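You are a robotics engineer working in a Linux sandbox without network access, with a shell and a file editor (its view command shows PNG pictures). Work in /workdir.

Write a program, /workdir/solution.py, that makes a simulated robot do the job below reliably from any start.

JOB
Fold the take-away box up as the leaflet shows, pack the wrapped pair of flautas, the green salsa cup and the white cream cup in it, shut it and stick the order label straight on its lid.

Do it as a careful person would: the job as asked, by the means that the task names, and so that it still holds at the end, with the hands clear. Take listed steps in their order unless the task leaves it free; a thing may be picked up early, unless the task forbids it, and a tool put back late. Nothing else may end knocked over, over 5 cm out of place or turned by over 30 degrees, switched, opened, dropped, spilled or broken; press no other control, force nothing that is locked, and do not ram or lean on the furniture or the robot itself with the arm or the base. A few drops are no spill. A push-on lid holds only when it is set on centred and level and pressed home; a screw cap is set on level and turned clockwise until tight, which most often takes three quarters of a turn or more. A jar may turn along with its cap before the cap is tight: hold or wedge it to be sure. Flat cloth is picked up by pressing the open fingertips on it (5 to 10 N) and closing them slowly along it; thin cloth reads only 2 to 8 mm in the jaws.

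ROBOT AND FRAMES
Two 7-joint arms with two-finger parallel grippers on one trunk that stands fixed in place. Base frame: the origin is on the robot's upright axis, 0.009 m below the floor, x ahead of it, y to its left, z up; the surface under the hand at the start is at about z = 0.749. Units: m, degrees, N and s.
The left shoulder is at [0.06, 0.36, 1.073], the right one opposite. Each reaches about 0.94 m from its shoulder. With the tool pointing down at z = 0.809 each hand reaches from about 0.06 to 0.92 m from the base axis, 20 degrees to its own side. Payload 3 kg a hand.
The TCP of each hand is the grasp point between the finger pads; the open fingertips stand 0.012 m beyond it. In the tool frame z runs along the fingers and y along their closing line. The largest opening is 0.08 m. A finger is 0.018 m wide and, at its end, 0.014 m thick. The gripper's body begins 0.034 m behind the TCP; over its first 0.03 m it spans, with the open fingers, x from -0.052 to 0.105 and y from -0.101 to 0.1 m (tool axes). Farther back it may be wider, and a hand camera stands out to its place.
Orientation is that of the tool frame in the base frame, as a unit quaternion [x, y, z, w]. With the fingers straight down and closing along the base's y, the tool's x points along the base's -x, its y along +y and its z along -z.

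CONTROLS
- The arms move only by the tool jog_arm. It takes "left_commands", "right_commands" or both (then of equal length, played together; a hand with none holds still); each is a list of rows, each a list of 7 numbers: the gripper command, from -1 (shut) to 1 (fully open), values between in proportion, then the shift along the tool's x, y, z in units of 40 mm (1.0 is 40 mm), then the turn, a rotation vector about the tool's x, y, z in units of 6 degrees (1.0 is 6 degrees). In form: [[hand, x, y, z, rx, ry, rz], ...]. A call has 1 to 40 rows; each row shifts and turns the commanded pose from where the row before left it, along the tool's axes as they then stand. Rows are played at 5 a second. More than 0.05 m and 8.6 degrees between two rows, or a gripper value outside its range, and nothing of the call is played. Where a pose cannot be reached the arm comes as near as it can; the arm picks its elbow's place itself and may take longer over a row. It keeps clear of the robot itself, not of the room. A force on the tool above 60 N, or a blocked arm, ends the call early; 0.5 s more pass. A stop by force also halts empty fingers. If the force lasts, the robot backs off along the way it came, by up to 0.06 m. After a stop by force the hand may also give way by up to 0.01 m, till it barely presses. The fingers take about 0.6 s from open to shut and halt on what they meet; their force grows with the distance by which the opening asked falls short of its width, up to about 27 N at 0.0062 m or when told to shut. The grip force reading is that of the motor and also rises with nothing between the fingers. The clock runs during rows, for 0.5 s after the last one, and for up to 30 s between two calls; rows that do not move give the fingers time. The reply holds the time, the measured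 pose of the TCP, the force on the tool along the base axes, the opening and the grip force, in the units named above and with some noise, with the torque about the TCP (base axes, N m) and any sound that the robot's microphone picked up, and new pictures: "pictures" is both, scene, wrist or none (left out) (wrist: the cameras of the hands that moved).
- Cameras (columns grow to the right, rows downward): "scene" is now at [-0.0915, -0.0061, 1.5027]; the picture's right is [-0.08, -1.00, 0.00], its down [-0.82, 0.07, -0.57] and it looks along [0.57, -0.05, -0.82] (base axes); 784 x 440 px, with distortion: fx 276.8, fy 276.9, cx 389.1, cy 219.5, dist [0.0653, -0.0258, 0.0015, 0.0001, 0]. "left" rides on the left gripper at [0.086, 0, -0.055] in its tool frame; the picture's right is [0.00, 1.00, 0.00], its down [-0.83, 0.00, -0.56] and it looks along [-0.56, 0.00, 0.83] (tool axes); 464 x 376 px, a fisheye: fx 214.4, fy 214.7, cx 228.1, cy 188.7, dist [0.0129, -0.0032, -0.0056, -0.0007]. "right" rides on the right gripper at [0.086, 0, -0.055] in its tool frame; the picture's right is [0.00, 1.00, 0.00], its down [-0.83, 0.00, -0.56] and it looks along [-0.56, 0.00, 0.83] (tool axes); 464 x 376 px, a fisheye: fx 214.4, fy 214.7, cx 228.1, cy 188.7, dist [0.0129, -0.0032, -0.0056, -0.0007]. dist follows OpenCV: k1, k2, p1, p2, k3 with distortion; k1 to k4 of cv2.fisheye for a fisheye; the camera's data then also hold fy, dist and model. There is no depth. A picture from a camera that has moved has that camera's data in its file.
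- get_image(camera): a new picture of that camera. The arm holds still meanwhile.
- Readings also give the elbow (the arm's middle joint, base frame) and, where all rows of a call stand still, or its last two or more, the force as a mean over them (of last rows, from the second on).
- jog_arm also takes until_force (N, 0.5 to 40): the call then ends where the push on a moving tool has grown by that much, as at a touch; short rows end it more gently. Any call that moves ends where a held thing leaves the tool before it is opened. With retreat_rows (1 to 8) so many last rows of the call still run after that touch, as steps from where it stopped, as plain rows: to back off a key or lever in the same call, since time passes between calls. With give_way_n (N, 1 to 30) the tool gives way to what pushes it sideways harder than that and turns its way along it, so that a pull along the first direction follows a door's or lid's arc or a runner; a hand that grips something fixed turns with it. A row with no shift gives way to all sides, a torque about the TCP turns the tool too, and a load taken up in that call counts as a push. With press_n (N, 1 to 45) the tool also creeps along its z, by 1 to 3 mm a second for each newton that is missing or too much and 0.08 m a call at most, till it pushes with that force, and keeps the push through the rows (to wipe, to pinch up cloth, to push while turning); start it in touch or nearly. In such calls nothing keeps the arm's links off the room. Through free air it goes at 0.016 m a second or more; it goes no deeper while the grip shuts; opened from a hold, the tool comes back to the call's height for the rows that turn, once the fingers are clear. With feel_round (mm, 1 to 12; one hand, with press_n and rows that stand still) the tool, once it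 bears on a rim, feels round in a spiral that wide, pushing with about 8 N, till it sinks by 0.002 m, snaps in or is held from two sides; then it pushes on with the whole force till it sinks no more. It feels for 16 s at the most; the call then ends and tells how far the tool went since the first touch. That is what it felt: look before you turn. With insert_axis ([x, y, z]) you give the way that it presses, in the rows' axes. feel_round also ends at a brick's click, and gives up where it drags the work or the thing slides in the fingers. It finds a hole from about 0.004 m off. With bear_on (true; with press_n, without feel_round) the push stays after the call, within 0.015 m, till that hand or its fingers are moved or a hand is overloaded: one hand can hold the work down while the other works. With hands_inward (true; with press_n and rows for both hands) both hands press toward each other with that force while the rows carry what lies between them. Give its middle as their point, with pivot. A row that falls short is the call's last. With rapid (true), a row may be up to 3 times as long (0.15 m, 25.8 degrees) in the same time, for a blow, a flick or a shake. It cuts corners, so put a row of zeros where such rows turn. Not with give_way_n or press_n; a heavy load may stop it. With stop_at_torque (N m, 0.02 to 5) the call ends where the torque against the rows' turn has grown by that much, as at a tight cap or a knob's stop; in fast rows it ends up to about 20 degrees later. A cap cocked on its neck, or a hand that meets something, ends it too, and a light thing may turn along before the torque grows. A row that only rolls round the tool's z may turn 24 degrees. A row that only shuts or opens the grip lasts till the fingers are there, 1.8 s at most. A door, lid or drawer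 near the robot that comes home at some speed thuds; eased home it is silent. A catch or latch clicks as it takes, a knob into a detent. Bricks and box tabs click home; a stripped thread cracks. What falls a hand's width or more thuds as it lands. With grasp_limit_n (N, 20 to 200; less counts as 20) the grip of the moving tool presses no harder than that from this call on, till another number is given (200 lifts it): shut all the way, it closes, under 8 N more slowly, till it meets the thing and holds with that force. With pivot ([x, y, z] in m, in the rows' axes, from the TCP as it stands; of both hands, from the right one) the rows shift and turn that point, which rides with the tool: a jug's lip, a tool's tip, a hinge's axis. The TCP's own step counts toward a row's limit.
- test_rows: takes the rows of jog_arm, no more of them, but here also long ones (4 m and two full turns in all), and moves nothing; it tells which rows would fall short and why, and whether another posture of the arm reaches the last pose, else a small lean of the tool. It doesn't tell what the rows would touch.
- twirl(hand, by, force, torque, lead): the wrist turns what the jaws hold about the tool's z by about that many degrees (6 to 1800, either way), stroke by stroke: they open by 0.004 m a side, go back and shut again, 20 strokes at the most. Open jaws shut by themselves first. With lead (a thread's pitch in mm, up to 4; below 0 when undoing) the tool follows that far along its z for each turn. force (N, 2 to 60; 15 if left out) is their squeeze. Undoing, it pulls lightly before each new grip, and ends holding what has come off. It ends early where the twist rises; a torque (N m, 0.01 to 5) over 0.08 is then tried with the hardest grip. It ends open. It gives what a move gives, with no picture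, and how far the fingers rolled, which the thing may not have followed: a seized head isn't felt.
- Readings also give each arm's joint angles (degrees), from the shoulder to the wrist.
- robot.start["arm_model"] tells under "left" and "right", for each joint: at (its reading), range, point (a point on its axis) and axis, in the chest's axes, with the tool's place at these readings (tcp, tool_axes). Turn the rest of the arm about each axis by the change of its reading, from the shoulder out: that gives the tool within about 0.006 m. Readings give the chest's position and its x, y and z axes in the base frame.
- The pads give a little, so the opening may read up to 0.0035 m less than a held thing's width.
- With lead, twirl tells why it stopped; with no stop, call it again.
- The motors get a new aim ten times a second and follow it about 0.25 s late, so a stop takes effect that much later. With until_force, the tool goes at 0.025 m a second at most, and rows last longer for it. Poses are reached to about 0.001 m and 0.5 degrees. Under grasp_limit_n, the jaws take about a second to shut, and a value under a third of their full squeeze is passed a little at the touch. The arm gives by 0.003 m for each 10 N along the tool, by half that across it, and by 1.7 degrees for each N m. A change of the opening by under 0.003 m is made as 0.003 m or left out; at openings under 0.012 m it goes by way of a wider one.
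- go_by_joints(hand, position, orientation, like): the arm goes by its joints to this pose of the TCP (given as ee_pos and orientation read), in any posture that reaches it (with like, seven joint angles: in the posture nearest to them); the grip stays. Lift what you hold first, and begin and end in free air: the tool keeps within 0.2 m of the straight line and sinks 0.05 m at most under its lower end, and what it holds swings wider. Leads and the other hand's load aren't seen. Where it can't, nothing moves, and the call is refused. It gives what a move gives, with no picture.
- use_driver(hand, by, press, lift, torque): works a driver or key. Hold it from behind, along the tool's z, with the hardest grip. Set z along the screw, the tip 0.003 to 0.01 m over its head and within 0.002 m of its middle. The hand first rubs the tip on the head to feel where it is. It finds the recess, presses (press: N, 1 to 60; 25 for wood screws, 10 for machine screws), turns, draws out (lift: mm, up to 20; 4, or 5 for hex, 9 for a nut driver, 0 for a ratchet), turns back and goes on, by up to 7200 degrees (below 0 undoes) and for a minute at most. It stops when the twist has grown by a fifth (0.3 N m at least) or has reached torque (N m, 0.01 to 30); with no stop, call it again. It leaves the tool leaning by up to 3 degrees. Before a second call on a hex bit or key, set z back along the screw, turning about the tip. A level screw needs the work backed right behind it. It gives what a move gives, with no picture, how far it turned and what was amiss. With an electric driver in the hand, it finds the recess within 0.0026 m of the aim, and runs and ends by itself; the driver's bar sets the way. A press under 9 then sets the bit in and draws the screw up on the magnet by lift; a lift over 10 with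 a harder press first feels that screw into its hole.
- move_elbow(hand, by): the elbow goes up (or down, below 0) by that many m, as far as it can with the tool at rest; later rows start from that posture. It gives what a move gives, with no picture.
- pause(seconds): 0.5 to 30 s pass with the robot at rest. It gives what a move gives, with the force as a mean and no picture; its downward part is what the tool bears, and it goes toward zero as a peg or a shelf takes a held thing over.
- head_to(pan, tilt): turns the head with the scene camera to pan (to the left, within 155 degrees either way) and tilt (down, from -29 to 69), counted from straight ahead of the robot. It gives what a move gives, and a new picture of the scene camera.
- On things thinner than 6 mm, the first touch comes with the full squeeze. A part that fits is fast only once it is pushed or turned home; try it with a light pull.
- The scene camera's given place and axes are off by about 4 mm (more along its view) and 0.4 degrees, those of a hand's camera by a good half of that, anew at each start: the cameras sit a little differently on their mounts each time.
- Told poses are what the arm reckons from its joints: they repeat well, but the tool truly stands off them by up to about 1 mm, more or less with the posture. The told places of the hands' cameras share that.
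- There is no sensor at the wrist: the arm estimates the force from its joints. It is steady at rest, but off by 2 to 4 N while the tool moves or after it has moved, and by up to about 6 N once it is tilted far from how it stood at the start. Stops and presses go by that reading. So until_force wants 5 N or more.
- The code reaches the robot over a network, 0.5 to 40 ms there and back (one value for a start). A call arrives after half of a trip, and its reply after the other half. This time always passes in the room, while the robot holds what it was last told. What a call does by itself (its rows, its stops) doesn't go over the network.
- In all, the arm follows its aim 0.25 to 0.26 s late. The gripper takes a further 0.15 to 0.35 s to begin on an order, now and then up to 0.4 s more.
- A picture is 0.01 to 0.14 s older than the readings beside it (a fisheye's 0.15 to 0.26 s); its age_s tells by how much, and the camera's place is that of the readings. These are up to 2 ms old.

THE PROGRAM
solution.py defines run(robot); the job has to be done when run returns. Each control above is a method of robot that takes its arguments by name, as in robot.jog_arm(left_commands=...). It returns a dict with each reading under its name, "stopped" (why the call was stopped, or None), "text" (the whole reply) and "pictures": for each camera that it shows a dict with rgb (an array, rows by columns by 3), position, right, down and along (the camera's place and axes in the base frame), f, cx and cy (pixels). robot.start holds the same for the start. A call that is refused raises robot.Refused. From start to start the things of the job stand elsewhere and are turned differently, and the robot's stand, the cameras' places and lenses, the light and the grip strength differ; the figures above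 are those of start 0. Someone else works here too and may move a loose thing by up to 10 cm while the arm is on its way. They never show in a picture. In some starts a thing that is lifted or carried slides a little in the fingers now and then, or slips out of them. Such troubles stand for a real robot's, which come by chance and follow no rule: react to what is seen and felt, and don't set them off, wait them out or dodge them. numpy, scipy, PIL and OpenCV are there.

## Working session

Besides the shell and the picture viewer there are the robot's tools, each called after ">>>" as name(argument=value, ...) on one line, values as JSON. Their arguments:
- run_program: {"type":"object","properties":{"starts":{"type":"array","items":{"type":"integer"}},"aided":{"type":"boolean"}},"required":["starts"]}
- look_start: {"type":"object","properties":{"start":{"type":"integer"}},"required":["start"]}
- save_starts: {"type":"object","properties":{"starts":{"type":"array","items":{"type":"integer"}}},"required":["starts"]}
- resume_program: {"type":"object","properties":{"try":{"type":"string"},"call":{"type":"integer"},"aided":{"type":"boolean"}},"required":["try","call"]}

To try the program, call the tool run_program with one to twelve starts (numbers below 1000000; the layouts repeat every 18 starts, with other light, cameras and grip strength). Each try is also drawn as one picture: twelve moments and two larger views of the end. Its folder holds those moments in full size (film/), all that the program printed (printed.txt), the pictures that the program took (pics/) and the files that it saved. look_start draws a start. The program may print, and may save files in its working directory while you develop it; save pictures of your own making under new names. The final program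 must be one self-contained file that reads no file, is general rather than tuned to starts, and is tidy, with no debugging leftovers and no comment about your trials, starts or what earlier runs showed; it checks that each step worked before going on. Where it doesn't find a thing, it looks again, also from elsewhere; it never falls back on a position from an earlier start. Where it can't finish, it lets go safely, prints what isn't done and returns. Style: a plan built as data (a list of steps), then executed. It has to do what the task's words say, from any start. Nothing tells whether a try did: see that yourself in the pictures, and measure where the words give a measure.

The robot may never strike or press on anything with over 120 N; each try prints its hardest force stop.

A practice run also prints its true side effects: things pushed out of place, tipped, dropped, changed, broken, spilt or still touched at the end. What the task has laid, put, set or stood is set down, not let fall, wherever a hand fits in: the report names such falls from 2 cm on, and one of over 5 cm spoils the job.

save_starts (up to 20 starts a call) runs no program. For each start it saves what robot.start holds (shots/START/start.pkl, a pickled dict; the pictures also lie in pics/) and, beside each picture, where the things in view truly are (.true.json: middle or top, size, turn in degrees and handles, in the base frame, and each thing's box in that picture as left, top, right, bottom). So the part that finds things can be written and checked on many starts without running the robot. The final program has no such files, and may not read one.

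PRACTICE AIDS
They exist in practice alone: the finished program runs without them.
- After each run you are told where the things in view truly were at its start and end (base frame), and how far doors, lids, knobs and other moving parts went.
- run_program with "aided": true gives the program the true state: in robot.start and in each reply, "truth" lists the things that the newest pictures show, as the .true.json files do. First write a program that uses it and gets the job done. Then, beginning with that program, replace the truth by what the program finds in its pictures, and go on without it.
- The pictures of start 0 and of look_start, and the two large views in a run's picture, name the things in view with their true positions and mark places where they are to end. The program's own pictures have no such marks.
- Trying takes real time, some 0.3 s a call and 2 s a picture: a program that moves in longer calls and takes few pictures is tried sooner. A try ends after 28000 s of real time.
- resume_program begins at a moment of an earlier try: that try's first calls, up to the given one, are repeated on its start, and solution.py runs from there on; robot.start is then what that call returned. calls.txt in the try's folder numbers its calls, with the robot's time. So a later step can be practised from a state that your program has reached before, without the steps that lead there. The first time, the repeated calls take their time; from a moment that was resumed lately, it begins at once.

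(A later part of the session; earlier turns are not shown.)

```bash
cd /workdir && sed -n 293,507p src/g_job.py
```

```text
        hand(*map(tilted, (astride_side(-217, -14, 40), astride_side(-214, 0, 42),
                           round_side_flap(12, 25, 46, 50), round_side_flap(14, 30, 46))), speed=70)
        hand(tilted(round_side_flap(14, 30)), wait=2)
        self.move({side: [round_side_flap(40, 20)], -side: [grip]}, speed=60)
        hand(round_side_flap(58, 12), round_side_flap(75, 8), round_side_flap(90, 3), speed=80, wait=6)
        hand(astride_side(-100, 100, 25), speed=35)
        hand(astride_side(-72, 96, 45), astride_side(-60, 82, 55), speed=80, wait=6)
        hand(astride_side(-150, 110, 55), *CLEAR_OF_SIDE[side], speed=150)
        outer, top = f'{NAME[side]} outer', f'{NAME[side]} top'
        self.eyes.creases.update({outer: 50, top: 35})
        self.box_moved([side], 'back', outer, top)
        need(self.eyes.creases[outer] > 25, 'the side wall does not stay up')

    def lock_first_side(self):
        """The far finger pulls the back wall upright; the side wall, pressed against its edge, keeps it so."""
        hand = self.hand(RIGHT)
        hand(at_side_wall(20, -200, 66, 39, 80), at_side_wall(20, -170, 28, 46, 80), speed=80)
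        hand(at_side_wall(20, -142, 29, 52, 80, 3), at_side_wall(20, -128, 41, 59, 80, 6),
             at_side_wall(20, -103, 49, 66, 80, 11), at_side_wall(-18, -102, 50, 66, 80, 10), speed=60)
        hand(at_side_wall(-19, -91, 50, 66, 80, 4), at_side_wall(-18, -93, 50, 60, 80, -9), speed=20)
        hand(at_side_wall(-18, -93, 50, 50, 46, -9), speed=30, ease=True, wait=1)
        hand(at_side_wall(-18, -93, 50, 45, 46, -10, 40), astride_side(-93, 50, 45), astride_side(-93, 50, 28),
             astride_side(-93, 49, 12), astride_side(-93, 46, 2), speed=40)
        self.seat_tabs(RIGHT, -93.5)

    def lock_second_side(self):
        """The right hand holds the finished side till this one stands upright between the left jaws."""
        hand, other, grip = self.hand(LEFT), self.hand(RIGHT), self.here(RIGHT)
        hand(astride_side(-250, 58, 25), astride_side(-200, 58, 32), astride_side(-160, 58, 45), speed=80)
        hand(astride_side(-130, 50, 45), astride_side(-100, 50, 45), astride_side(-100, 37, 38), speed=40)
        other(grip.but(opening=36), wait=3)
        other(Aim((-20, -100, 75), rx(15), 36), ASIDE, speed=100)
        self.holder = None
        hand(astride_side(-100, 38, 20), speed=30)
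        self.seat_tabs(LEFT, -100)

    def seat_tabs(self, side, v):
        """Folds the inner wall down against the outer one and presses its tabs into the floor."""
        def pads(lean, width, z=28):
            return astride_side(v + 18 * sin(lean), z, lean, width)

        def push(aim, by):
            """The arm pushes the harder, the farther its aim lies below the hand."""
            height = self.arms.measured(side).place[2] - self.eyes.box.origin[2]
            hand(aim.but((0, 0, height - by - aim.place[2])), speed=25, wait=2)

        hand, locked = self.hand(side), self.arms.clicks + 2
        tight, loose = pads(-3.5, 10, 12).but(opening=8), pads(-2, 12).but(opening=13)
        hand(astride_side(v, 36, 3, 42), pads(0, 29, 25), speed=25, ease=True)
        for _ in range(3):
            # The tabs catch on the floor; the hand's turn back toward upright lifts them over it.
            hand(pads(-4, 28, 27), pads(-8, 27), pads(-8, 17), speed=15, ease=True, wait=1)
            hand(pads(-8, 13).but(opening=8), wait=3)
            hand(*[pads(*pose).but(opening=8) for pose in ((-6.5, 12), (-5, 11), (-3.5, 10))], wait=3)
            if self.arms.width(side) > 10.5:
                hand(*[pads(lean, 10).but(opening=8) for lean in (-1, 2, 5, 5, 1, -3.5)], wait=2)
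            if self.arms.width(side) < 11:
                hand(tight, speed=15, wait=1)
                push(tight, 13)
                # A second push, with a looser pinch, seats the tabs. The fingers open only under a light load.
                light = 5 if self.arms.clicks < locked else 0
                for aim, by in ((tight, light), (loose, light), (loose, 9), (loose, 0)):
                    push(aim, by)
            hand(pads(0, 24, 25), speed=30, ease=True, wait=1)
            if self.arms.clicks >= locked:
                break
        need(self.arms.clicks >= locked, f'the {NAME[side]} tabs did not click in')
        self.eyes.creases.update({f'{NAME[side]} {part}': 90 for part in ('front ear', 'back ear', 'outer', 'top', 'inner')},
                                 back=89)

    def change_hands(self):
        left, right, grip = self.hand(LEFT), self.hand(RIGHT), HOLDS[LEFT][0]
        along = self.here(RIGHT).place[0] - grip.place[0]
        right(grip.but((along, 0, 0), opening=20), grip.but(opening=20), speed=60)
        right(grip, wait=3)
        self.holds(RIGHT, 7, 12, 'the side wall')
        self.holder, free = RIGHT, self.here(LEFT).but(opening=50)
        left(free, wait=2)
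        left(free.but(back=70), free.but((0, -50, 20), back=70))
        self.eyes.box = self.roomy_place(self.work_x, OVER_BOARD, WALL_GRIP)
        right(grip, speed=60)
        self.arms.settle_arm(LEFT, self.eyes.box.aim(at_ear(-88, -145, 140, 35).on(LEFT)), [10, 0, 8, 155, 90, 30, 15])
        self.see_box([LEFT], 'lid')

    # ---- the lid

    def clamp(self, side):
        hand, grip = self.hand(side), round_side_wall(28)
        self.see_box(NAME, 'lid')
        hand(grip.but((0, -70, 100)), grip.but((0, 0, 60)))
        need(not self.box_moved(NAME), 'the box has been moved')
        hand(grip, speed=60)
        hand(grip.but(opening=0), wait=3)
        self.holds(side, 7, 12, 'the side wall')
        self.holder = side

    def unclamp(self, side):
        hand, free = self.hand(side), self.here(side).but(opening=26)
        self.holder = None
        hand(free, wait=3)
        need(self.arms.width(side) > 20, f'the {NAME[side]} hand does not open')
        hand(free.but((-3, 0, 60)), speed=120)
        self.stand_by(side, ASIDE)

    def fold_wing(self, side):
        hand = self.hand(side)
        hand(at_wing(40, -190, 140), at_wing(88, -160), speed=200)
        hand(at_wing(86, -127), speed=80)
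        hand(*[at_wing(*spot) for spot in ((55, -123), (40, -109), (27, -90), (18, -75), (23, -61), (26, -57))],
             speed=50, wait=14)
        hand(at_wing(15, -80), at_wing(15, -150, 115), speed=100)
        self.stand_by(side, ASIDE)
        self.eyes.creases[f'{NAME[side]} wing'] = 82
        self.see_box([side], 'lid', f'{NAME[side]} wing')
        need(self.eyes.creases[f'{NAME[side]} wing'] > 65, 'the wing does not stay in')

    def fold_tuck(self):
        """Bends the tuck flap while it swings the lid back, out of the way of the packing hand."""
        hand, lid = self.hand(LEFT), self.eyes.creases['lid'] - 1
        hand(round_tuck(lid, 0, 50).but((0, -160, 50)), round_tuck(lid, 0, 50).but(back=50))
        hand(round_tuck(lid, 0, 50), speed=80)
        self.pinch(LEFT, round_tuck(lid, 0), 'the tuck flap')
        hand(*[round_tuck(*pose) for pose in ((-15, 15), (-30, 35), (-45, 55), (-60, 75), (-75, 95), (-90, 112), (-102, 125))],
             speed=70, wait=14)
        hand(round_tuck(-88, 108), round_tuck(-74, 90), round_tuck(-60, 72), speed=80)
        hand(round_tuck(-60, 72, 30), wait=3)
        hand(round_tuck(-60, 72, 30).but(back=50), speed=100)
        self.stand_by(LEFT, BESIDE_LID)
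        self.eyes.creases.update(lid=-59, tuck=70)
        self.see_box([LEFT], 'lid', 'tuck')
        need(self.eyes.creases['lid'] < -45 and self.eyes.creases['tuck'] > 45, 'the lid does not stay back')

    def raise_lid(self):
        hand, start = self.hand(LEFT), self.eyes.creases['lid'] - 10
        hand(upright(60, -200, 230, 60, 20), behind_lid(start).but((12, 0, 120)))
        hand(behind_lid(start).but((12, 0, 0)), speed=100)
        hand(*map(behind_lid, np.linspace(start, 0, 6)), speed=80, wait=10)
        hand(behind_lid(-15), behind_lid(-30), behind_lid(-45), behind_lid(-45).but((0, 0, 80)), speed=120)
        self.stand_by(LEFT, BESIDE_LID)
        self.eyes.creases['lid'] = -24
        self.see_box([LEFT], 'lid', 'tuck')
        need(self.eyes.creases['lid'] > -40, 'the lid does not stay up')

    def hold_down(self):
        """The right hand lets go of the side wall and presses on its top instead, out of the lid's way."""
        hand, v = self.hand(RIGHT), self.here(RIGHT).place[1] - 1
        self.unclamp(RIGHT)
        hand(on_wall_top(v - 70, 130), on_wall_top(v, 80))
        need(hand(on_wall_top(v, 58), speed=15, until_force=8), 'the right hand misses the wall')
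        self.holder, self.bearing = RIGHT, self.arms.aim[RIGHT].but((0, 0, -5))

    def see_lid(self):
        """Tells the angles of the lid and the tuck flap."""
        here = self.here(LEFT)
        self.stand_by(LEFT, here.but((0, 0, BESIDE_LID.place[2] - here.place[2])), BESIDE_LID)
        self.eyes.find_lid(self.eyes.look('left', 'right'))
        return self.eyes.creases['lid'], self.eyes.creases['tuck']

    def straddle_lid(self, lid, tuck):
        """Bends the tuck flap and sets the fingers astride its crease. Tells the lid's angle then."""
        hand = self.hand(LEFT)
        if lid > 10:
            astride = astride_lid_crease(lid, tuck, 30)
            hand(astride.but(back=70), astride.but(back=20), speed=150)
            hand(astride, astride_lid_crease(lid + 4, 100, 50), speed=35, ease=True)
            return lid + 4
        above = on_tuck(lid, tuck, 51, 62, 13.5).but((14, 0, 16))
        hand(above.but((0, 0, 30)))
        hand(above, on_tuck(lid + 3, 90, 51, 62, 13.5), on_tuck(lid + 8, 112, 51, 62, 13.5), speed=60)
        lid = max(lid + 21, -3)
        hand(on_tuck(lid - 5, 114, 39, 55), astride_lid_crease(lid, 112, 24, 39), speed=40, ease=True, wait=2)
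        hand(astride_lid_crease(lid, 112, 34), speed=40, ease=True)
        return lid

    def tuck_in(self, lid):
        """The hand, astride the lid's front crease, keeps the tuck flap bent till it is inside the front wall."""
        hand = self.hand(LEFT)
        hand(*[astride_lid_crease(*pose) for pose in CLOSING if pose[0] > min(lid + 5, 50)], speed=35, ease=True, wait=1)
        jammed = hand(*[astride_lid_crease(*pose) for pose in TUCKING], speed=25, ease=True, until_force=20)
        need(not jammed and self.arms.force(LEFT)[2] < 19, 'the tuck flap does not go in')
        hand(astride_lid_crease(74, 109, 66, 26), on_lid(76, 66, -3, 80), speed=25, ease=True)

    def shut_lid(self):
        hand, (lid, tuck) = self.hand(LEFT), self.see_lid()
        self.arms.move({RIGHT: [self.bearing]}, wait=1)
        if lid < 60:
            self.tuck_in(self.straddle_lid(lid, tuck))
        else:
            hand(*[on_lid(lid, 66, -3, 80).but((0, 0, up)) for up in (70, 15)], speed=150)
        jammed = hand(*[on_lid(lid, 65, lean, 80) for lid, lean in ((81, 4), (85, 14), (91, 24))],
                      speed=25, wait=2, until_force=30)
        hand(on_lid(91, 65, 24, 80).but((0, 0, 40)), speed=40)
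        need(not jammed, 'the lid does not go down')
        need(self.see_lid()[0] > 80, 'the lid springs open')
        self.eyes.creases.update({'lid': 90, 'tuck': 90, 'back': 90, 'left wing': 90, 'right wing': 90})
        self.holder = None
        self.stand_by(RIGHT, on_wall_top(-100, 90), on_wall_top(-165, 130), ASIDE)

    def check_lid(self):
        """Presses the lid home again if it stands open."""
        hand = self.hand(LEFT)
        for _ in range(3):
            self.stand_by(LEFT, OVER_LID)
            self.see_box(NAME, 'lid')
            if self.eyes.creases['lid'] > 87:
                return
            hand(upright(-30, -70, 130, 0, 90))
            hand(upright(-30, -70, 63, 0, 90), speed=25, wait=3, until_force=25)
            hand(upright(-30, -70, 130, 0, 90), speed=40)
        need(self.eyes.creases['lid'] > 80, 'the lid does not stay shut')

    # ---- the food

    def see_food(self, name, views, place, reach=190):
        """Finds a piece of food near a place, on the board or beside it."""
```

```bash
cd /workdir && cat src/f_aims.py src/h_plan.py
```

```text
# ---------------------------------------------------------------- places for the hands
# They lie in the box frame and are written for the right hand; the left one takes them mirrored.

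ASIDE = Aim((-20, -205, 170), rx(25), 80)
ON_BACK_WALL = Aim((95, -38, CARD), ry(38), 80, (-9, 0, 0))
LID_TOP = 65.5
NEAR_HOLD = (0, 45, 0)  # the lid is pushed close to the other hand, or the box would turn about it

# How far the work reaches out to a side at the height of the board or the feeder: v against u.
FLAP_SWEEP = ((-100, -80, 75, 130), (170, 252, 252, 170))
FLAT_FLAP = ((-72, -62, 62, 72), (160, 238, 238, 160))
WALL_WORK = ((-195, -25, 115, 175), (215, 330, 335, 225))
WING_WORK = ((-70, -50, 105, 125), (210, 330, 330, 210))
OVER_BOARD = ((-120, -30, 105, 140), (220, 275, 275, 220))
PACKING = ((-150, -80, 200, 260), (110, 200, 200, 110))
SHUT_BOX = ((-80, -70, 200, 210), (100, 118, 118, 100))
LABEL_WORK = ((-130, -95, 5, 40), (210, 415, 415, 210))
WALL_GRIP = ((-110, -90, 30, 50), (110, 235, 235, 110))


def in_corner(end, z, slack=0.0):
    """The shut fingers in the blank's corner between the side flap and its back (1) or front (-1) ear."""
    return Aim((end * (75 + slack), -151 - slack, z), rx(-12) @ rz(90), 0, (-9, 0, 0))


def in_gap(z, slack=0.0):
    """The shut fingers in the blank's gap between the back ear and the wing."""
    return Aim((133.5 + 0.4 * slack, -130.5 - 1.1 * slack, z), rz(90))


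def under_front_edge(rise, lean, inward=0, radius=184.5):
    """The near finger at the edge of the flat front wall, as it rises about the back crease."""
    return Aim((HALF_DEPTH - radius * cos(rise), -75, 1.3 + radius * sin(rise)),
               ry(-lean) @ rx(-inward) @ rz(90), 80, (0, 40, -10))


def round_front_wall(tilt, slope, opening=0, v=-75, out=-10):
    """The jaws round the front wall, with the floor tilted about the back crease and the wall at that slope."""
    return Aim((HALF_DEPTH - 123 * cos(tilt) - 40 * cos(slope), v, 1.3 + 123 * sin(tilt) + 40 * sin(slope)),
               ry(slope - 90) @ rx(out) @ rz(90), opening, (0, 0, -6))


def round_side_wall(opening, u=-40, z=32, pitch=-6):
    return Aim((u, -95, z), ry(pitch), opening)


def at_ear(u, v, z, lean, opening=0, turn=0, across=0):
    """The inner edge of the fingertips, reaching in from the side."""
    return Aim((u, v, z), rz(turn) @ rx(lean) @ rz(-90), opening, (9, across, 0))


def at_side_wall(u, v, z, lean, opening=46, turn=0, roll=0):
    """The near finger's tip on the outside of the side wall."""
    return Aim((u, v, z), rz(turn) @ ry(-roll) @ rx(lean) @ rz(-90), opening, (9, -opening / 2, 0))


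def on_side_wall(z):
    """The open fingers, lying across the top of the side wall."""
    return Aim((-2, -97, z), rx(62) @ rz(-90), 70, (-9, 0, -10))


def on_wall_top(v, z):
    """The lower edge of the nearly level fingertips, which leave the inside of the side wall free."""
    return Aim((-46, v, z), rx(82) @ rz(-90), 0, (-9, 0, 0))


def astride_side(v, z, lean, opening=46, u=-9):
    """The outer finger's pad, with the jaws across the side wall."""
    return Aim((u, v, z), rx(lean), opening, (0, -opening / 2, 0))


def round_side_flap(rise, bend, opening=8, depth=35):
    """The jaws loosely round the inner wall, with the outer wall risen and the flap bent by these angles."""
    slope = rise + bend
    return astride_side(-HALF_WIDTH - WALL * cos(rise) - depth * cos(slope) - 1.3 * sin(slope),
                        1.3 + WALL * sin(rise) + depth * sin(slope) - 1.3 * cos(slope), 96 - slope, opening, -5)


def at_wing(u, v, z=106):
    return Aim((u, v, z), rx(68) @ rz(90))


def lid_point(lid, short=0.0, tuck=0.0, along=0.0, off=1.3):
    """A point so far off the card: on the lid, short of its front crease, or along the tuck flap."""
    def way(angle):
        return np.array([-sin(angle), 0, cos(angle)])

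    return (62, 0, 64.3) + (119.5 - short) * way(lid) + along * way(lid + tuck) + off * way(lid + tuck - 90)


def round_tuck(lid, tuck, opening=0):
    return Aim(lid_point(lid, 0, tuck, 38, 0), ry(-lid - tuck) @ rx(12) @ rz(90), opening)


def behind_lid(lid):
    return Aim(lid_point(lid) + (0, -20, -14), ry(5), 60, (9, 0, 0))


def on_lid(lid, short, lean, opening):
    """The far finger on the outside of the lid."""
    return Aim(lid_point(lid, short) + NEAR_HOLD, ry(lean) @ rz(90), opening, (0, -opening / 2, 0))


def on_tuck(lid, tuck, along, opening, heel=0.0):
    """The near finger on the outside of the tuck flap."""
    return Aim(lid_point(lid, 0, tuck, along) + NEAR_HOLD, ry(10) @ rz(90), opening, (0, opening / 2 + heel, 0))


def astride_lid_crease(lid, tuck, short, along=45):
    """One finger on the lid and one on the tuck flap, so that they set both angles."""
    span = lid_point(lid, 0, tuck, along) - lid_point(lid, short)
    return on_lid(lid, short, np.degrees(np.arctan2(span[2], -span[0])), np.linalg.norm(span))


def upright(u, v, z, opening, yaw=0):
    return Aim((u, v, z), rz(yaw), opening)


def looking_at(side, place, z):
    """In the base frame: the open hand over a place, or beyond it where that is too near the shoulder."""
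    x, y = place[:2] - SHOULDER[side]
    return upright(*SHOULDER[side] + (max(x + 10, np.sqrt(max(350 ** 2 - y ** 2, 0))), y), z, 80)


def round_about(place, step=110):
    """A place, and four others around it."""
    return [np.add(place, (x * step, y * step, 0)) for x, y in ((0, 0), (1, 0), (0, 1), (-1, 0), (0, -1))]


def round_label(place, dip=0, roll=0, opening=0):
    """The jaws above and below the label's near right corner, coming from the right."""
    return Aim(place, ry(roll) @ rx(90 - dip), opening)


# The way astride the lid's crease: down to the front wall, and on while the tuck flap goes in behind it.
CLOSING = ((12, 106, 48), (22, 106, 57), (34, 106, 64), (42, 106, 66), (48, 113, 66), (54, 118, 66))
TUCKING = ((60, 118, 66, 45), (65, 117, 66, 41), (70, 113, 66, 33))
BESIDE_LID = Aim((70, -150, 215), rx(20) @ rz(90), 80)
OVER_LID = upright(70, -40, 200, 80, 180)
CLEAR_OF_SIDE = {RIGHT: (astride_side(-175, 130, 45), at_side_wall(0, -215, 130, 38, 80)),
                 LEFT: (astride_side(-250, 125, 25),)}
# For the side being folded: the other hand's grip, and the edge and angle by which it tilts the box.
HOLDS = {RIGHT: (round_front_wall(0, 90, v=-80, out=27).but((0, 0, 1)), 230, 12),
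         LEFT: (round_side_wall(0, -32, 27, 0), 99.6, 15)}


# ---------------------------------------------------------------- the plan

Step = namedtuple('Step', 'what action arguments tries')


def step(what, action, *arguments, tries=1):
    return Step(what, action, arguments, tries)


PLAN = [
    step('survey the table', Job.survey, tries=2),
    step('slide the flat box to the table edge', Job.slide_to_edge, tries=4),
    step('take the front wall', Job.take_front_wall),
    step('bend the back and front walls up', Job.bend_back_wall),
    step('hold the front wall', Job.hold_front_wall),
    step('fold the right ears', Job.fold_ears, RIGHT, tries=2),
    step('raise the right side', Job.raise_side, RIGHT),
    step('lock the right side', Job.lock_first_side),
    step('change hands', Job.change_hands),
    step('fold the left ears', Job.fold_ears, LEFT, tries=2),
    step('raise the left side', Job.raise_side, LEFT),
    step('lock the left side', Job.lock_second_side),
    step('let go', Job.unclamp, LEFT),
    step('hold the left wall', Job.clamp, LEFT, tries=3),
    step('make room', Job.carry, LEFT, SHUT_BOX, WING_WORK),
    step('fold the right wing', Job.fold_wing, RIGHT, tries=3),
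    step('let go', Job.unclamp, LEFT),
    step('hold the right wall', Job.clamp, RIGHT, tries=3),
    step('make room', Job.carry, RIGHT, OVER_BOARD, WALL_GRIP),
    step('fold the left wing', Job.fold_wing, LEFT, tries=3),
    step('make room', Job.carry, RIGHT, PACKING, WALL_GRIP),
    step('fold the tuck flap', Job.fold_tuck),
    step('let go', Job.unclamp, RIGHT),
    step('pack the flautas', Job.pack_flautas, tries=4),
    step('push the flautas to the back', Job.push_flautas, tries=3),
    step('pack the salsa cup', Job.pack_cup, SALSA, RIGHT, tries=4),
    step('push the salsa cup aside', Job.push_salsa, tries=3),
    step('pack the cream cup', Job.pack_cup, CREAM, LEFT, tries=4),
    step('hold the right wall', Job.clamp, RIGHT, tries=3),
    step('make room', Job.carry, RIGHT, SHUT_BOX, LABEL_WORK),
    step('raise the lid', Job.raise_lid, tries=2),
    step('hold the box down', Job.hold_down),
    step('shut the lid', Job.shut_lid, tries=3),
    step('check the lid', Job.check_lid),
    step('take the label', Job.take_label, tries=2),
    step('lay the label', Job.lay_label),
    step('press the label', Job.press_label),
    step('check the lid', Job.check_lid),
]


def perform(job, planned):
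    """Tries a step as often as the plan allows. Tells whether it worked."""
    for attempt in range(planned.tries):
        try:
            if attempt:
                job.back_off()
            planned.action(job, *planned.arguments)
            return True
        except (Trouble, job.robot.Refused, ValueError, cv2.error) as trouble:
            print(f'Trying to {planned.what}: {trouble}')
    return False


def run(robot):
    job = Job(robot)
    for index, planned in enumerate(PLAN):
        if not perform(job, planned):
            print('Not done:', ', '.join(later.what for later in PLAN[index:]))
            perform(job, step('let go', Job.give_up, tries=2))
            return
    print('The box is folded, packed, shut and labelled.')
```

```bash
cd /workdir && cat src/b_motion.py; cat tmp/probe.py; cat dev/tail2.py; cat dev/build.py
```

```text
# ---------------------------------------------------------------- poses and motion

LEFT, RIGHT = 1, -1
NAME = {LEFT: 'left', RIGHT: 'right'}
SHOULDER = {LEFT: np.array([60.0, 360.0]), RIGHT: np.array([60.0, -360.0])}
TIP = 12.0
HOLDING_FORCE, NO_LIMIT = 35, 200
DOWN = np.diag([-1.0, 1.0, -1.0])
MIRROR = np.diag([1.0, -1.0, 1.0])


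class Trouble(Exception):
    """A step did not go as planned."""


def sin(angle):
    return np.sin(np.radians(angle))


def cos(angle):
    return np.cos(np.radians(angle))


def wrap(angle, period=360.0):
    return (angle + period / 2) % period - period / 2


def rx(a):
    return np.array([[1, 0, 0], [0, cos(a), -sin(a)], [0, sin(a), cos(a)]])


def ry(a):
    return np.array([[cos(a), 0, sin(a)], [0, 1, 0], [-sin(a), 0, cos(a)]])


def rz(a):
    return np.array([[cos(a), -sin(a), 0], [sin(a), cos(a), 0], [0, 0, 1]])


def turn_between(a, b):
    """The rotation vector, in a's axes, that turns a into b."""
    return Rotation.from_matrix(a.T @ b).as_rotvec(degrees=True)


class Aim:
    """A place for a point of the hand, with the hand's attitude and opening.

    The attitude is the turn from the upright hand that has its camera toward -x.
    The point is given in tool axes from the middle between the fingertips.
    """

    def __init__(self, place, attitude, opening=0.0, point=(0, 0, 0)):
        self.place = np.array(place, float)
        self.attitude = attitude
        self.opening = opening
        self.point = np.array(point, float)

    @property
    def axes(self):
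        return self.attitude @ DOWN

    def at(self, point):
        return self.place + self.axes @ (np.array(point, float) - self.point)

    def but(self, shift=(0, 0, 0), back=0.0, opening=None):
        """The same aim, shifted, drawn back along the fingers or opened otherwise."""
        return Aim(self.place + shift - back * self.axes[:, 2], self.attitude,
                   self.opening if opening is None else opening, self.point)

    def turned(self, turn, about):
        return Aim(turn @ (self.place - about) + about, turn @ self.attitude, self.opening, self.point)

    def on(self, side):
        """This aim, written for the right side, on the given side."""
        if side == RIGHT:
            return self
        return Aim(MIRROR @ self.place, MIRROR @ self.attitude @ MIRROR, self.opening, MIRROR @ self.point)


class Frame:
    """An upright frame on the table."""

    def __init__(self, x, y, z, yaw):
        self.origin = np.array([x, y, z], float)
        self.yaw = float(yaw)

    def to_base(self, points):
        return np.asarray(points, float) @ rz(self.yaw).T + self.origin

    def from_base(self, points):
        return (np.asarray(points, float) - self.origin) @ rz(self.yaw)

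    def gap(self, other):
        """How far a point 60 mm from the origin may move on the way to the other frame."""
        return np.linalg.norm(self.origin - other.origin) + 60 * abs(sin(self.yaw - other.yaw))

    def aim(self, aim):
        return Aim(self.to_base(aim.place), rz(self.yaw) @ aim.attitude, aim.opening, aim.point)


BASE = Frame(0, 0, 0, 0)


def lean_and_yaw(attitude, side):
    """Splits an attitude into a lean and a yaw within the wrist's range on that side."""
    up = attitude[:, 2]
    axis = np.array([-up[1], up[0], 0.0])
    lean = axis * np.arctan2(np.hypot(*up[:2]), up[2]) / max(np.hypot(*up[:2]), 1e-9)
    rest = Rotation.from_rotvec(-lean).as_matrix() @ attitude
    return lean, wrap(np.degrees(np.arctan2(rest[1, 0], rest[0, 0])) + 45 * side) - 45 * side


def row(start, end):
    """The jog row that leads from one aim to the next."""
    shift = (end.at((0, 0, -TIP)) - start.at((0, 0, -TIP))) @ start.axes
    return [end.opening / 40 - 1, *(shift / 40), *(turn_between(start.axes, end.axes) / 6)]


def between(side, start, end, count, ease=False):
    """So many evenly spaced aims from start to end. With ease the opening changes evenly too."""
    (lean0, yaw0), (lean1, yaw1) = lean_and_yaw(start.attitude, side), lean_and_yaw(end.attitude, side)
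    origin, opening = start.at(end.point), start.opening if ease else end.opening
    return [Aim(origin + share * (end.place - origin),
                Rotation.from_rotvec(lean0 + share * (lean1 - lean0)).as_matrix() @ rz(yaw0 + share * (yaw1 - yaw0)),
                opening + share * (end.opening - opening), end.point) for share in np.arange(1, count + 1) / count]


def row_count(side, start, end, speed, ease):
    way = max(np.linalg.norm(end.place - start.at(end.point)), ease * abs(end.opening - start.opening))
    count = max(1, int(np.ceil(way / (speed / 5))))
    while True:
        aims = [start] + between(side, start, end, count)
        rows = np.array([row(a, b) for a, b in zip(aims, aims[1:])])
        if np.linalg.norm(rows[:, 1:4], axis=1).max() < 1.15 and np.linalg.norm(rows[:, 4:], axis=1).max() < 1.35:
            return count
        count += 1


class Arms:
    """Plays lists of aims as rows, and keeps the commanded poses and the last readings."""

    def __init__(self, robot):
        self.robot = robot
        self.reading = robot.start
        self.clicks = 0
        self.aim = {side: self.measured(side, min(self.width(side), 80.0)) for side in NAME}

    def measured(self, side, opening=None):
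        axes = Rotation.from_quat(self.reading[NAME[side] + '_orientation']).as_matrix()
        place = 1000 * np.array(self.reading[NAME[side] + '_ee_pos']) + TIP * axes[:, 2]
        return Aim(place, axes @ DOWN, self.aim[side].opening if opening is None else opening)

    def width(self, side):
        return 1000 * self.reading[NAME[side] + '_gripper_width']

    def squeeze(self, side):
        return self.reading[NAME[side] + '_grasp_force']

    def force(self, side):
        return np.array(self.reading.get(NAME[side] + '_mean force', self.reading[NAME[side] + '_force']))

    def take(self, reply):
        """Keeps a reply's readings and tells why its call was stopped, if it was."""
        self.reading = reply
        self.clicks += sum(line.count('click') for line in reply['text'].splitlines() if line.startswith('heard'))
        return reply['stopped']

    def rest(self, seconds):
        self.take(self.robot.pause(seconds=seconds))

    def steps(self, paths, speed, ease=False):
        """One aim a row for each hand, so that the hands pass their aims in step."""
        paths = {side: [self.aim[side]] + path for side, path in paths.items()}
        steps = {side: [] for side in paths}
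        for i in range(max(map(len, paths.values())) - 1):
            legs = {side: (path[min(i, len(path) - 1)], path[min(i + 1, len(path) - 1)]) for side, path in paths.items()}
            count = max(row_count(side, *leg, speed, ease) for side, leg in legs.items())
            for side, leg in legs.items():
                steps[side] += between(side, *leg, count, ease)
        if ease:  # the fingers lag behind the arm, so they get their orders a row early
            steps = {side: [a.but(opening=b.opening) for a, b in zip(aims, aims[1:] + aims[-1:])]
                     for side, aims in steps.items()}
        return steps

    def arrive(self, side, aims):
        """Notes the commanded pose. Rows are relative, so it is taken from the readings where it may have strayed."""
        aim, now = aims[-1], self.measured(side, aims[-1].opening)
        way, miss = (np.linalg.norm(now.place - other.at((0, 0, 0))) for other in (self.aim[side], aim))
        fell_short = re.search(NAME[side] + ' hand out of reach', self.reading['text'])
        free = np.linalg.norm(self.force(side)) < 6
        strayed = miss > 1.2 or np.linalg.norm(turn_between(aim.axes, now.axes)) > 0.8
        self.aim[side] = now if strayed and (free and way > 80 or fell_short and (free or miss > 8)) else aim

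    def move(self, paths, frame=BASE, speed=240.0, wait=0, ease=False, **options):
        """Leads the hands through their lists of aims. Tells whether a touch ended it."""
        steps = self.steps({side: [frame.aim(aim) for aim in path] for side, path in paths.items()}, speed, ease)
        steps = {side: aims + aims[-1:] * wait for side, aims in steps.items()}
        if all(aims[0].opening for aims in steps.values()):
            options['grasp_limit_n'] = NO_LIMIT
        while any(steps.values()):
            commands = {NAME[side] + '_commands': [row(a, b) for a, b in zip([self.aim[side]] + aims, aims[:40])]
                        for side, aims in steps.items()}
            stop = self.take(self.robot.jog_arm(**commands, **options))
            if not stop:
                for side, aims in steps.items():
                    self.arrive(side, aims[:40])
                steps = {side: aims[40:] for side, aims in steps.items()}
                continue
            asked, self.aim = self.aim, {side: self.measured(side, min(self.width(side), 80.0)) for side in NAME}
            for side in NAME:
                self.aim[side].opening = steps.get(side, [asked[side]])[-1].opening
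            if 'until_force' in options and 'as much as was asked' in stop:
                return True
            if 'left the tool' not in stop:
                raise Trouble(stop)
            # Card that slides between open fingers is reported as lost; the grips are checked by their width.
            done = int(re.search(r'row (\d+)', stop).group(1)) if 'row ' in stop else 40
            rest = {side: steps[side][done:] or steps[side][-1:] if side in steps else [asked[side]] for side in NAME}
            steps = self.steps(rest, max(speed, 60.0))
        return False

    def settle_arm(self, side, aim, like):
        """Takes the hand to an aim by the arm's joints, into a posture like the given one."""
        stop = self.take(self.robot.go_by_joints(
            hand=NAME[side], position=(aim.at((0, 0, -TIP)) / 1000).tolist(),
            orientation=Rotation.from_matrix(aim.axes).as_quat().tolist(), like=like))
        self.aim[side] = self.measured(side)
        if stop:
            raise Trouble(stop)

    def untwist(self, side):
        """Swings a free arm's elbow back into the upright plane; left alone it wanders into a joint's limit."""
        for _ in range(2):
            shoulder, lift, twist, *rest = map(float, self.reading[NAME[side] + '_joint angles'])
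            if abs(twist) > 20:
                with suppress(self.robot.Refused):
                    self.settle_arm(side, self.aim[side], [shoulder + twist, lift, 0.0, *rest])

def run(robot):
    spy = Spy(robot); job = Job(spy); A = job.arms
    F = Frame(447, -128, 750, 0)
    spy.get_image(camera='left'); spy.get_image(camera='right')
    m = A.measured(LEFT)
    print('L', fmt(F.from_base(m.place)), 'w', A.width(LEFT), 'F', A.force(LEFT), robot.start.get('stopped'), state_line(spy.T, F))


# ---- dev only
import pickle, base64, copy, traceback
np.set_printoptions(precision=1, suppress=True, linewidth=200)
LOG = open('log.txt', 'w')
CUR = [0, '']
def log(*a): print(*a, file=LOG, flush=True)
def short(n): return ''.join(w[0] for w in n.split()[2:]).upper()
TRUE_NAME = {FLAUTAS: 'wrapped pair of flautas', SALSA: 'green salsa cup', CREAM: 'white cream cup'}
CREASE = {'front': 'FW', 'back': 'BW', 'lid': 'L', 'tuck': 'TF', **{f'{s} {p}': s[0].upper() + c for s in ('left', 'right') for p, c in
          (('front ear', 'FE'), ('back ear', 'BE'), ('wing', 'LW'), ('outer', 'OW'), ('top', 'WT'), ('inner', 'IW'))}}
class Spy:
    def __init__(s, r): s.r = r; s.n = 0; s.T = {}; s.all = {t['name']: t for t in r.start.get('truth', [])}; s.start = r.start; s.Refused = r.Refused; s.fake = type(r).__name__ == 'Fake'
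    def __getattr__(s, k):
        def f(**kw):
            s.n += 1; o = getattr(s.r, k)(**kw)
            if k == 'go_by_joints': log('   by joints', kw['hand'], fmt(o[kw['hand'] + '_joint angles']), o['stopped'])
            if k == 'get_image': s.T.update({t['name']: t for t in o.get('truth', [])}); s.all.update(s.T)
            return o
        return f
def fmt(a): return '[' + ' '.join('%.0f' % x for x in a) + ']'
def true_box(T, near):
    b = T.get('take-away box'); ang = {short(t['name']): t['now'] for t in T.values() if 'now' in t}
    F = None
    if b and b['tilt'] < 5: F = Frame(*1000 * np.array(b['centre'][:2]), near.origin[2], near.yaw + wrap(b['yaw'] + 90 - near.yaw, 180))
    for n, off in (('front wall', (-61.5, 0)), ('back wall', (61.5, 0)), ('right outer wall', (0, -98.3)), ('left outer wall', (0, 98.3))):
        t = T.get('take-away box ' + n)
        if t and not F and not b:
            yaw = near.yaw + wrap(np.degrees(np.arctan2(t['axis'][1], t['axis'][0])) - near.yaw, 90)
            F = Frame(*(1000 * np.array(t['pivot'][:2]) - rz(yaw)[:2, :2] @ off), near.origin[2], yaw)
    l = T.get('take-away box lid')
    if F and l and 'BW' not in ang:
        d = F.from_base(1000 * np.array(l['pivot'])); ang['BW'] = np.degrees(np.arctan2(d[2] - 1.3, d[0] - 61.5))
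    for n in ('left', 'right'):
        e = T.get('take-away box %s back ear' % n)
        if F and e and 'BW' not in ang:
            d = F.from_base(1000 * np.array(e['centre'])); ang['BW'] = np.degrees(np.arctan2(d[2] - 1.3, d[0] - 61.5) - np.arctan2(27.5 * sin(e['now']), 30.7))
    return F, ang
def state_line(T, F):
    if F is None: return ''
    G, ang = true_box(T, F); b = T.get('take-away box'); o = []
    if b: o.append('box%s y%.0f t%s' % (fmt(F.from_base(1000 * np.array(b['centre']))), wrap(b['yaw'] + 90 - F.yaw, 180), b['tilt']))
    elif G: o.append('box~%s y%.0f' % (fmt(F.from_base(G.origin)[:2]), G.yaw - F.yaw))
    o += sorted('%s=%.0f' % kv for kv in ang.items() if abs(kv[1]) > 1.5 and (abs(kv[1] - 90) > 1.5 or kv[0] in ('BW', 'L')))
    for h in 'LR':
        if h + 'WT' in ang and h + 'IW' in ang and 'lock' in CUR[1] and (h == 'L') == ('left' in CUR[1]):
            a = np.cumsum([ang.get(h + 'OW', 90), ang[h + 'WT'], ang[h + 'IW']]); o.append('tab[%.1f %.1f]' % (98.3 + cos(a) @ (63, 6.7, 62.5), 1.3 + sin(a) @ (63, 6.7, 62.5)))
    for k, n in (*TRUE_NAME.items(), ('label', 'order label')):
        t = T.get(n)
        if t and (np.abs(F.from_base(1000 * np.array(t['centre']))[1]) < 120 or t['tilt'] > 3): o.append('%s%s y%.0f t%s' % (k[:5], fmt(F.from_base(1000 * np.array(t['centre']))), wrap(t['yaw'] + 90 - F.yaw, 180), t['tilt']))
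    return ' '.join(o)
def run(robot):
    spy = Spy(robot); job = Job(spy); A, E = job.arms, job.eyes; cur = CUR; looks = []
    if spy.fake: A.squeeze = lambda s: 2; globals()["need"] = lambda *a: None; E.find_held_flautas = lambda *a: 0; E.find_lid = lambda *a: 0
    move0, look0, box0, food0, label0, fitl0, gauge0 = A.move, E.look, E.find_box, E.find_food, E.find_label, E.fit_label, E.gauge
    def move(paths, frame=BASE, **kw):
        try: return move0(paths, frame, **kw)
        finally:
            known = ('stops so far', 't:', 'left_', 'right_', 'chest', 'head', 'left joints', 'right joints')
            ex = ' | '.join(l[:200] for l in A.reading['text'].split('\n') if l and not l.startswith(known))
            ex = re.sub(r'the force on the tool changed by as much.*', 'TOUCH', ex); o = []
            for h, p in paths.items():
                a = frame.aim(p[-1]); m = A.measured(h); d = frame.from_base(m.at(a.point)) - p[-1].place; f = A.force(h) @ rz(frame.yaw)
                o.append('%s%s%s w%.1f%s%s' % (NAME[h][0].upper(), fmt(p[-1].place), ' d' + fmt(d) if np.abs(d).max() > 1.6 else '', A.width(h), ' g%.0f' % A.reading[NAME[h] + '_grasp_force'] if A.reading[NAME[h] + '_grasp_force'] > 2 and A.width(h) > 4 else '', ' F' + fmt(f) if np.abs(f).max() > 5 else ''))
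                print(h, list(m.place), Rotation.from_matrix(m.axes).as_quat().tolist(), list(A.reading[NAME[h] + '_joint angles']), file=open('joints.txt', 'a'))
            st = ''
            if cur[0] in VERBOSE and not spy.fake:
                spy.T = {}; spy.get_image(camera=NAME[h]); st = ':: ' + state_line(spy.T, E.box)
            log(' t%.0f' % A.reading['t'], ' '.join(o), ex, st)
    def look(*c):
        spy.T = {}
        if spy.fake: return []
        V = look0(*c); log('   look', len(looks), *c, state_line(spy.T, E.box))
        looks.append(1); hands = {n: vars(A.measured(h, A.width(h))) for h, n in NAME.items()}
        pickle.dump(dict(step=cur[:], pics={v.camera: v.lens for v in V}, hands=hands, T=spy.T, mounts=E.mounts, box=E.box and vars(E.box), creases=E.creases), open('look%03d.pkl' % (len(looks) - 1), 'wb'))
        return V
    def find_box(V, *loose, **kw):
        if spy.fake: E.creases.update({n: E.creases.get(n, 0) for n in loose}); return 0
        old = E.box; oldc = dict(E.creases); G, ang = true_box(spy.T, old)
        try: r = box0(V, *loose, **kw)
        except Trouble as e:
            log('   SIGHT FAILED', e); r = 0
            if 'box' not in TRUST: raise
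        log('   box', fmt([*E.box.origin[:2], E.box.yaw]), 'moved %.0f' % r, 'err %s' % np.r_[G.from_base(E.box.origin)[:2], E.box.yaw - G.yaw] if G else '', ' '.join('%s %.0f/%.0f' % (CREASE[n], E.creases.get(n, 0), ang.get(CREASE[n], np.nan)) for n in loose))
        if 'box' in TRUST:
            E.creases.update({n: ang.get(CREASE[n], oldc.get(n, 0)) for n in loose})
            if not G: E.box = old; r = 0
            elif G.gap(E.box) > 2: E.box = G; r = G.gap(old)
        return r
    def thing(n, z, dy=0):
        t = spy.all.get(n); return t and Frame(*1000 * np.array(t['centre'][:2]), z, t['yaw'] + dy)
    def find_food(V, name, middle, reach, *p):
        G = thing(TRUE_NAME[name], middle[2])
        if G and name != FLAUTAS: G.yaw = 0
        if spy.fake and reach == 15: return None
        if spy.fake: return G if np.linalg.norm(G.origin - middle) < 200 else Frame(*middle, 90)
        F = food0(V, name, middle, reach, *p)
        log('   ' + name, F and fmt([*F.origin[:2], F.yaw]), 'err %s' % np.r_[(F.origin - G.origin)[:2], wrap(F.yaw - G.yaw, 180)] if F and G else '')
        return G if 'food' in TRUST and G and reach != 15 else F
    def label_by(f, z):
        def g(V, *a):
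            G = thing('order label', z(*a), 90)
            if spy.fake: return G if cur[1][:3] not in ('pre', 'lay') else a[0]
            F = f(V, *a); log('   label', F and fmt([*F.origin[:2], F.yaw]), 'err %s' % np.r_[(F.origin - G.origin)[:2], wrap(F.yaw - G.yaw, 180)] if F and G else '')
            return G if 'label' in TRUST and G else F
        return g
    def gauge(V, k):
        if not V: return
        gauge0(V, k); b = spy.all.get('take-away box')
        log('   gauge', np.r_[E.box.origin, E.box.yaw], 'err %s' % np.r_[E.box.origin - 1000 * np.array([*b['centre'][:2], b['foot_top_z'][0]]), wrap(E.box.yaw - b['yaw'] - 90, 180)] if b else '', E.mounts['left'], E.mounts['right'])
    board0 = E.find_board
    def find_board(V, middle, reach=160):
        t = spy.all.get('pink prep board'); G = t and thing('pink prep board', middle[2]).to_base(rectangle(*np.outer(t['size'][:2], (-500, 500)).ravel()))
        if spy.fake: return G
        F = board0(V, middle, reach); log('   board', F is not None and fmt(F.mean(0)), 'err %s' % np.linalg.norm(F[:, None] - G, axis=2).min(1) if t and F is not None else '')
        return G if t and 'food' in TRUST else F
    E.find_board = find_board
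    held0 = E.find_held_label
    def find_held_label(V, g):
        if spy.fake: return g
        F = held0(V, g); log('   held', F and np.r_[g.from_base(F.origin)[:2], F.yaw - g.yaw]); return F
    E.find_held_label = find_held_label
    cup0 = E.measure_cup
    def measure_cup(V, F):
        if spy.fake: return 55
        D = cup0(V, F); t = spy.all.get('green salsa cup'); log('   cup D %.1f' % D, t and 1000 * t['size'][0], len(V)); return D
    E.measure_cup = measure_cup
    A.move, E.look, E.find_box, E.find_food, E.gauge = move, look, find_box, find_food, gauge
    E.find_label, E.fit_label = label_by(label0, lambda m, *r: m[2]), label_by(fitl0, lambda f, *a: f.origin[2])
    enc = lambda o: ('F', vars(o)) if isinstance(o, Frame) else ('A', vars(o)) if isinstance(o, Aim) else {k: enc(v) for k, v in o.items()} if isinstance(o, dict) else [enc(v) for v in o] if isinstance(o, tuple) else o
    def dec(o):
        if isinstance(o, tuple) and isinstance(o[0], str): x = object.__new__({'F': Frame, 'A': Aim}[o[0]]); vars(x).update(o[1]); return x
        return {k: dec(v) for k, v in o.items()} if isinstance(o, dict) else tuple(map(dec, o)) if isinstance(o, list) else o
    parts = lambda: [{k: enc(v) for k, v in vars(o).items() if not callable(v) and k not in ('robot', 'arms', 'eyes', 'reading', 'gauge_views')} for o in (job, A, E)]
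    if STATE:
        spy.n, S = pickle.loads(base64.b64decode(STATE))
        for o, s in zip((job, A, E), S): vars(o).update(dec(s))
    for i, P in list(enumerate(PLAN))[FIRST:LAST + 1]:
        cur[:] = i, P.what; log('== %d %s @%d' % (i, P.what, spy.n)); pickle.dump((spy.n, parts()), open('state%02d.pkl' % i, 'wb'))
        def action(*a):
            try: P.action(*a)
            except Exception as e:
                log('TROUBLE', e if isinstance(e, Trouble) else traceback.format_exc()); look('left', 'right'); raise
        try: ok = perform(job, P._replace(action=action))
        except Exception: ok = False
        if not ok: log('GAVE UP'); perform(job, step('let go', Job.give_up, tries=2)); return
        if i == 0: log('   edge', job.edge.origin, job.edge.yaw)
    log('END', state_line(spy.all, E.box))
"""usage: build.py [last=N] [from=RUN:STEP] [verbose=a-b,c] [trust=box,food,label]"""
import sys,glob,base64,pickle
o=dict(a.split('=') for a in sys.argv[1:]); first=0; st=''
if 'from' in o:
    r,first=o['from'].split(':'); first=int(first); d=sorted(glob.glob('/workdir/runs/'+r+'*'))[0]; b=open(d+'/state%02d.pkl'%first,'rb').read(); st=base64.b64encode(b).decode(); print('resume',d.split('/')[-1],'call',pickle.loads(b)[0])
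vb=[i for p in o.get('verbose','').split(',') if p for i in range(int(p.split('-')[0]),int(p.split('-')[-1])+1)]
src=''.join(open(f).read() for f in sorted(glob.glob('/workdir/src/*.py')))+open('/workdir/dev/tail2.py').read()
src+='\nFIRST, LAST, VERBOSE, TRUST, STATE = %r\n'%((first,int(o.get('last',99)),vb,o.get('trust','box,food,label').split(','),st),)
open('/workdir/solution.py','w').write(src+(open(o['exp']).read() if 'exp' in o else ''))
```

```bash
cd /workdir && for s in 78 85 87 88; do echo "=== $s"; ls runs/144_start$s; cat runs/144_start$s/printed.txt | cut -c1-400; wc -l runs/144_start$s/calls.txt; done; tail -40 runs/144_start85/calls.txt | cut -c1-260
```

```text
=== 78
calls.txt
film
film.png
pics
printed.txt
solution.py
Trying to press the label: stopped in row 5 (left hand): the force on the tool passed its limit at 60 N (the readings are from after the stop); the commanded pose is now the measured one
Not done: press the label, check the lid
462 runs/144_start78/calls.txt
=== 85
calls.txt
film
film.png
pics
printed.txt
solution.py
Trying to lock the right side: the right tabs did not click in
Not done: lock the right side, change hands, fold the left ears, raise the left side, lock the left side, let go, hold the left wall, make room, fold the right wing, let go, hold the right wall, make room, fold the left wing, make room, fold the tuck flap, let go, pack the flautas, push the flautas to the back, pack the salsa cup, push the salsa cup aside, pack the cream cup, hold the right wall, 
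112 runs/144_start85/calls.txt
=== 87
calls.txt
film
film.png
pics
printed.txt
solution.py
Trying to shut the lid: stopped in row 15 (left hand): the force on the tool passed its limit at 74 N (the readings are from after the stop); the commanded pose is now the measured one
Trying to shut the lid: stopped in row 10 (left hand): the force on the tool passed its limit at 71 N (the readings are from after the stop); the commanded pose is now the measured one
Trying to shut the lid: stopped in row 10 (left hand): the force on the tool passed its limit at 71 N (the readings are from after the stop); the commanded pose is now the measured one
Not done: shut the lid, check the lid, take the label, lay the label, press the label, check the lid
427 runs/144_start87/calls.txt
=== 88
calls.txt
film
film.png
pics
printed.txt
solution.py
Trying to shut the lid: stopped in row 15 (left hand): the force on the tool passed its limit at 77 N (the readings are from after the stop); the commanded pose is now the measured one
Trying to shut the lid: stopped in row 9 (left hand): the force on the tool passed its limit at 69 N (the readings are from after the stop); the commanded pose is now the measured one
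Trying to shut the lid: stopped in row 10 (left hand): the force on the tool passed its limit at 75 N (the readings are from after the stop); the commanded pose is now the measured one
Not done: shut the lid, check the lid, take the label, lay the label, press the label, check the lid
430 runs/144_start88/calls.txt
73 121.1 s jog_arm
74 122.8 s jog_arm
75 126.1 s jog_arm
76 127.2 s pause
77 127.2 s get_image
78 128.4 s jog_arm
79 129.5 s jog_arm
80 132.4 s jog_arm
81 133.5 s jog_arm
82 135.2 s jog_arm
83 138.1 s jog_arm
84 139.2 s jog_arm
85 141.9 s jog_arm
86 146.0 s jog_arm
87 147.0 s pause
88 147.0 s get_image
89 149.5 s jog_arm
90 152.4 s jog_arm
91 154.1 s jog_arm
92 156.0 s jog_arm
93 162.1 s jog_arm
94 163.3 s jog_arm
95 164.6 s jog_arm
96 166.1 s jog_arm
97 166.8 s jog_arm
98 167.5 s jog_arm
99 169.8 s jog_arm
100 171.0 s jog_arm
101 172.4 s jog_arm
102 173.1 s jog_arm
103 173.8 s jog_arm
104 175.0 s jog_arm
105 176.5 s jog_arm
106 177.7 s jog_arm
107 178.9 s jog_arm
108 179.6 s jog_arm
109 180.8 s jog_arm
110 182.5 s jog_arm
111 184.8 s jog_arm
112 186.9 s jog_arm
```

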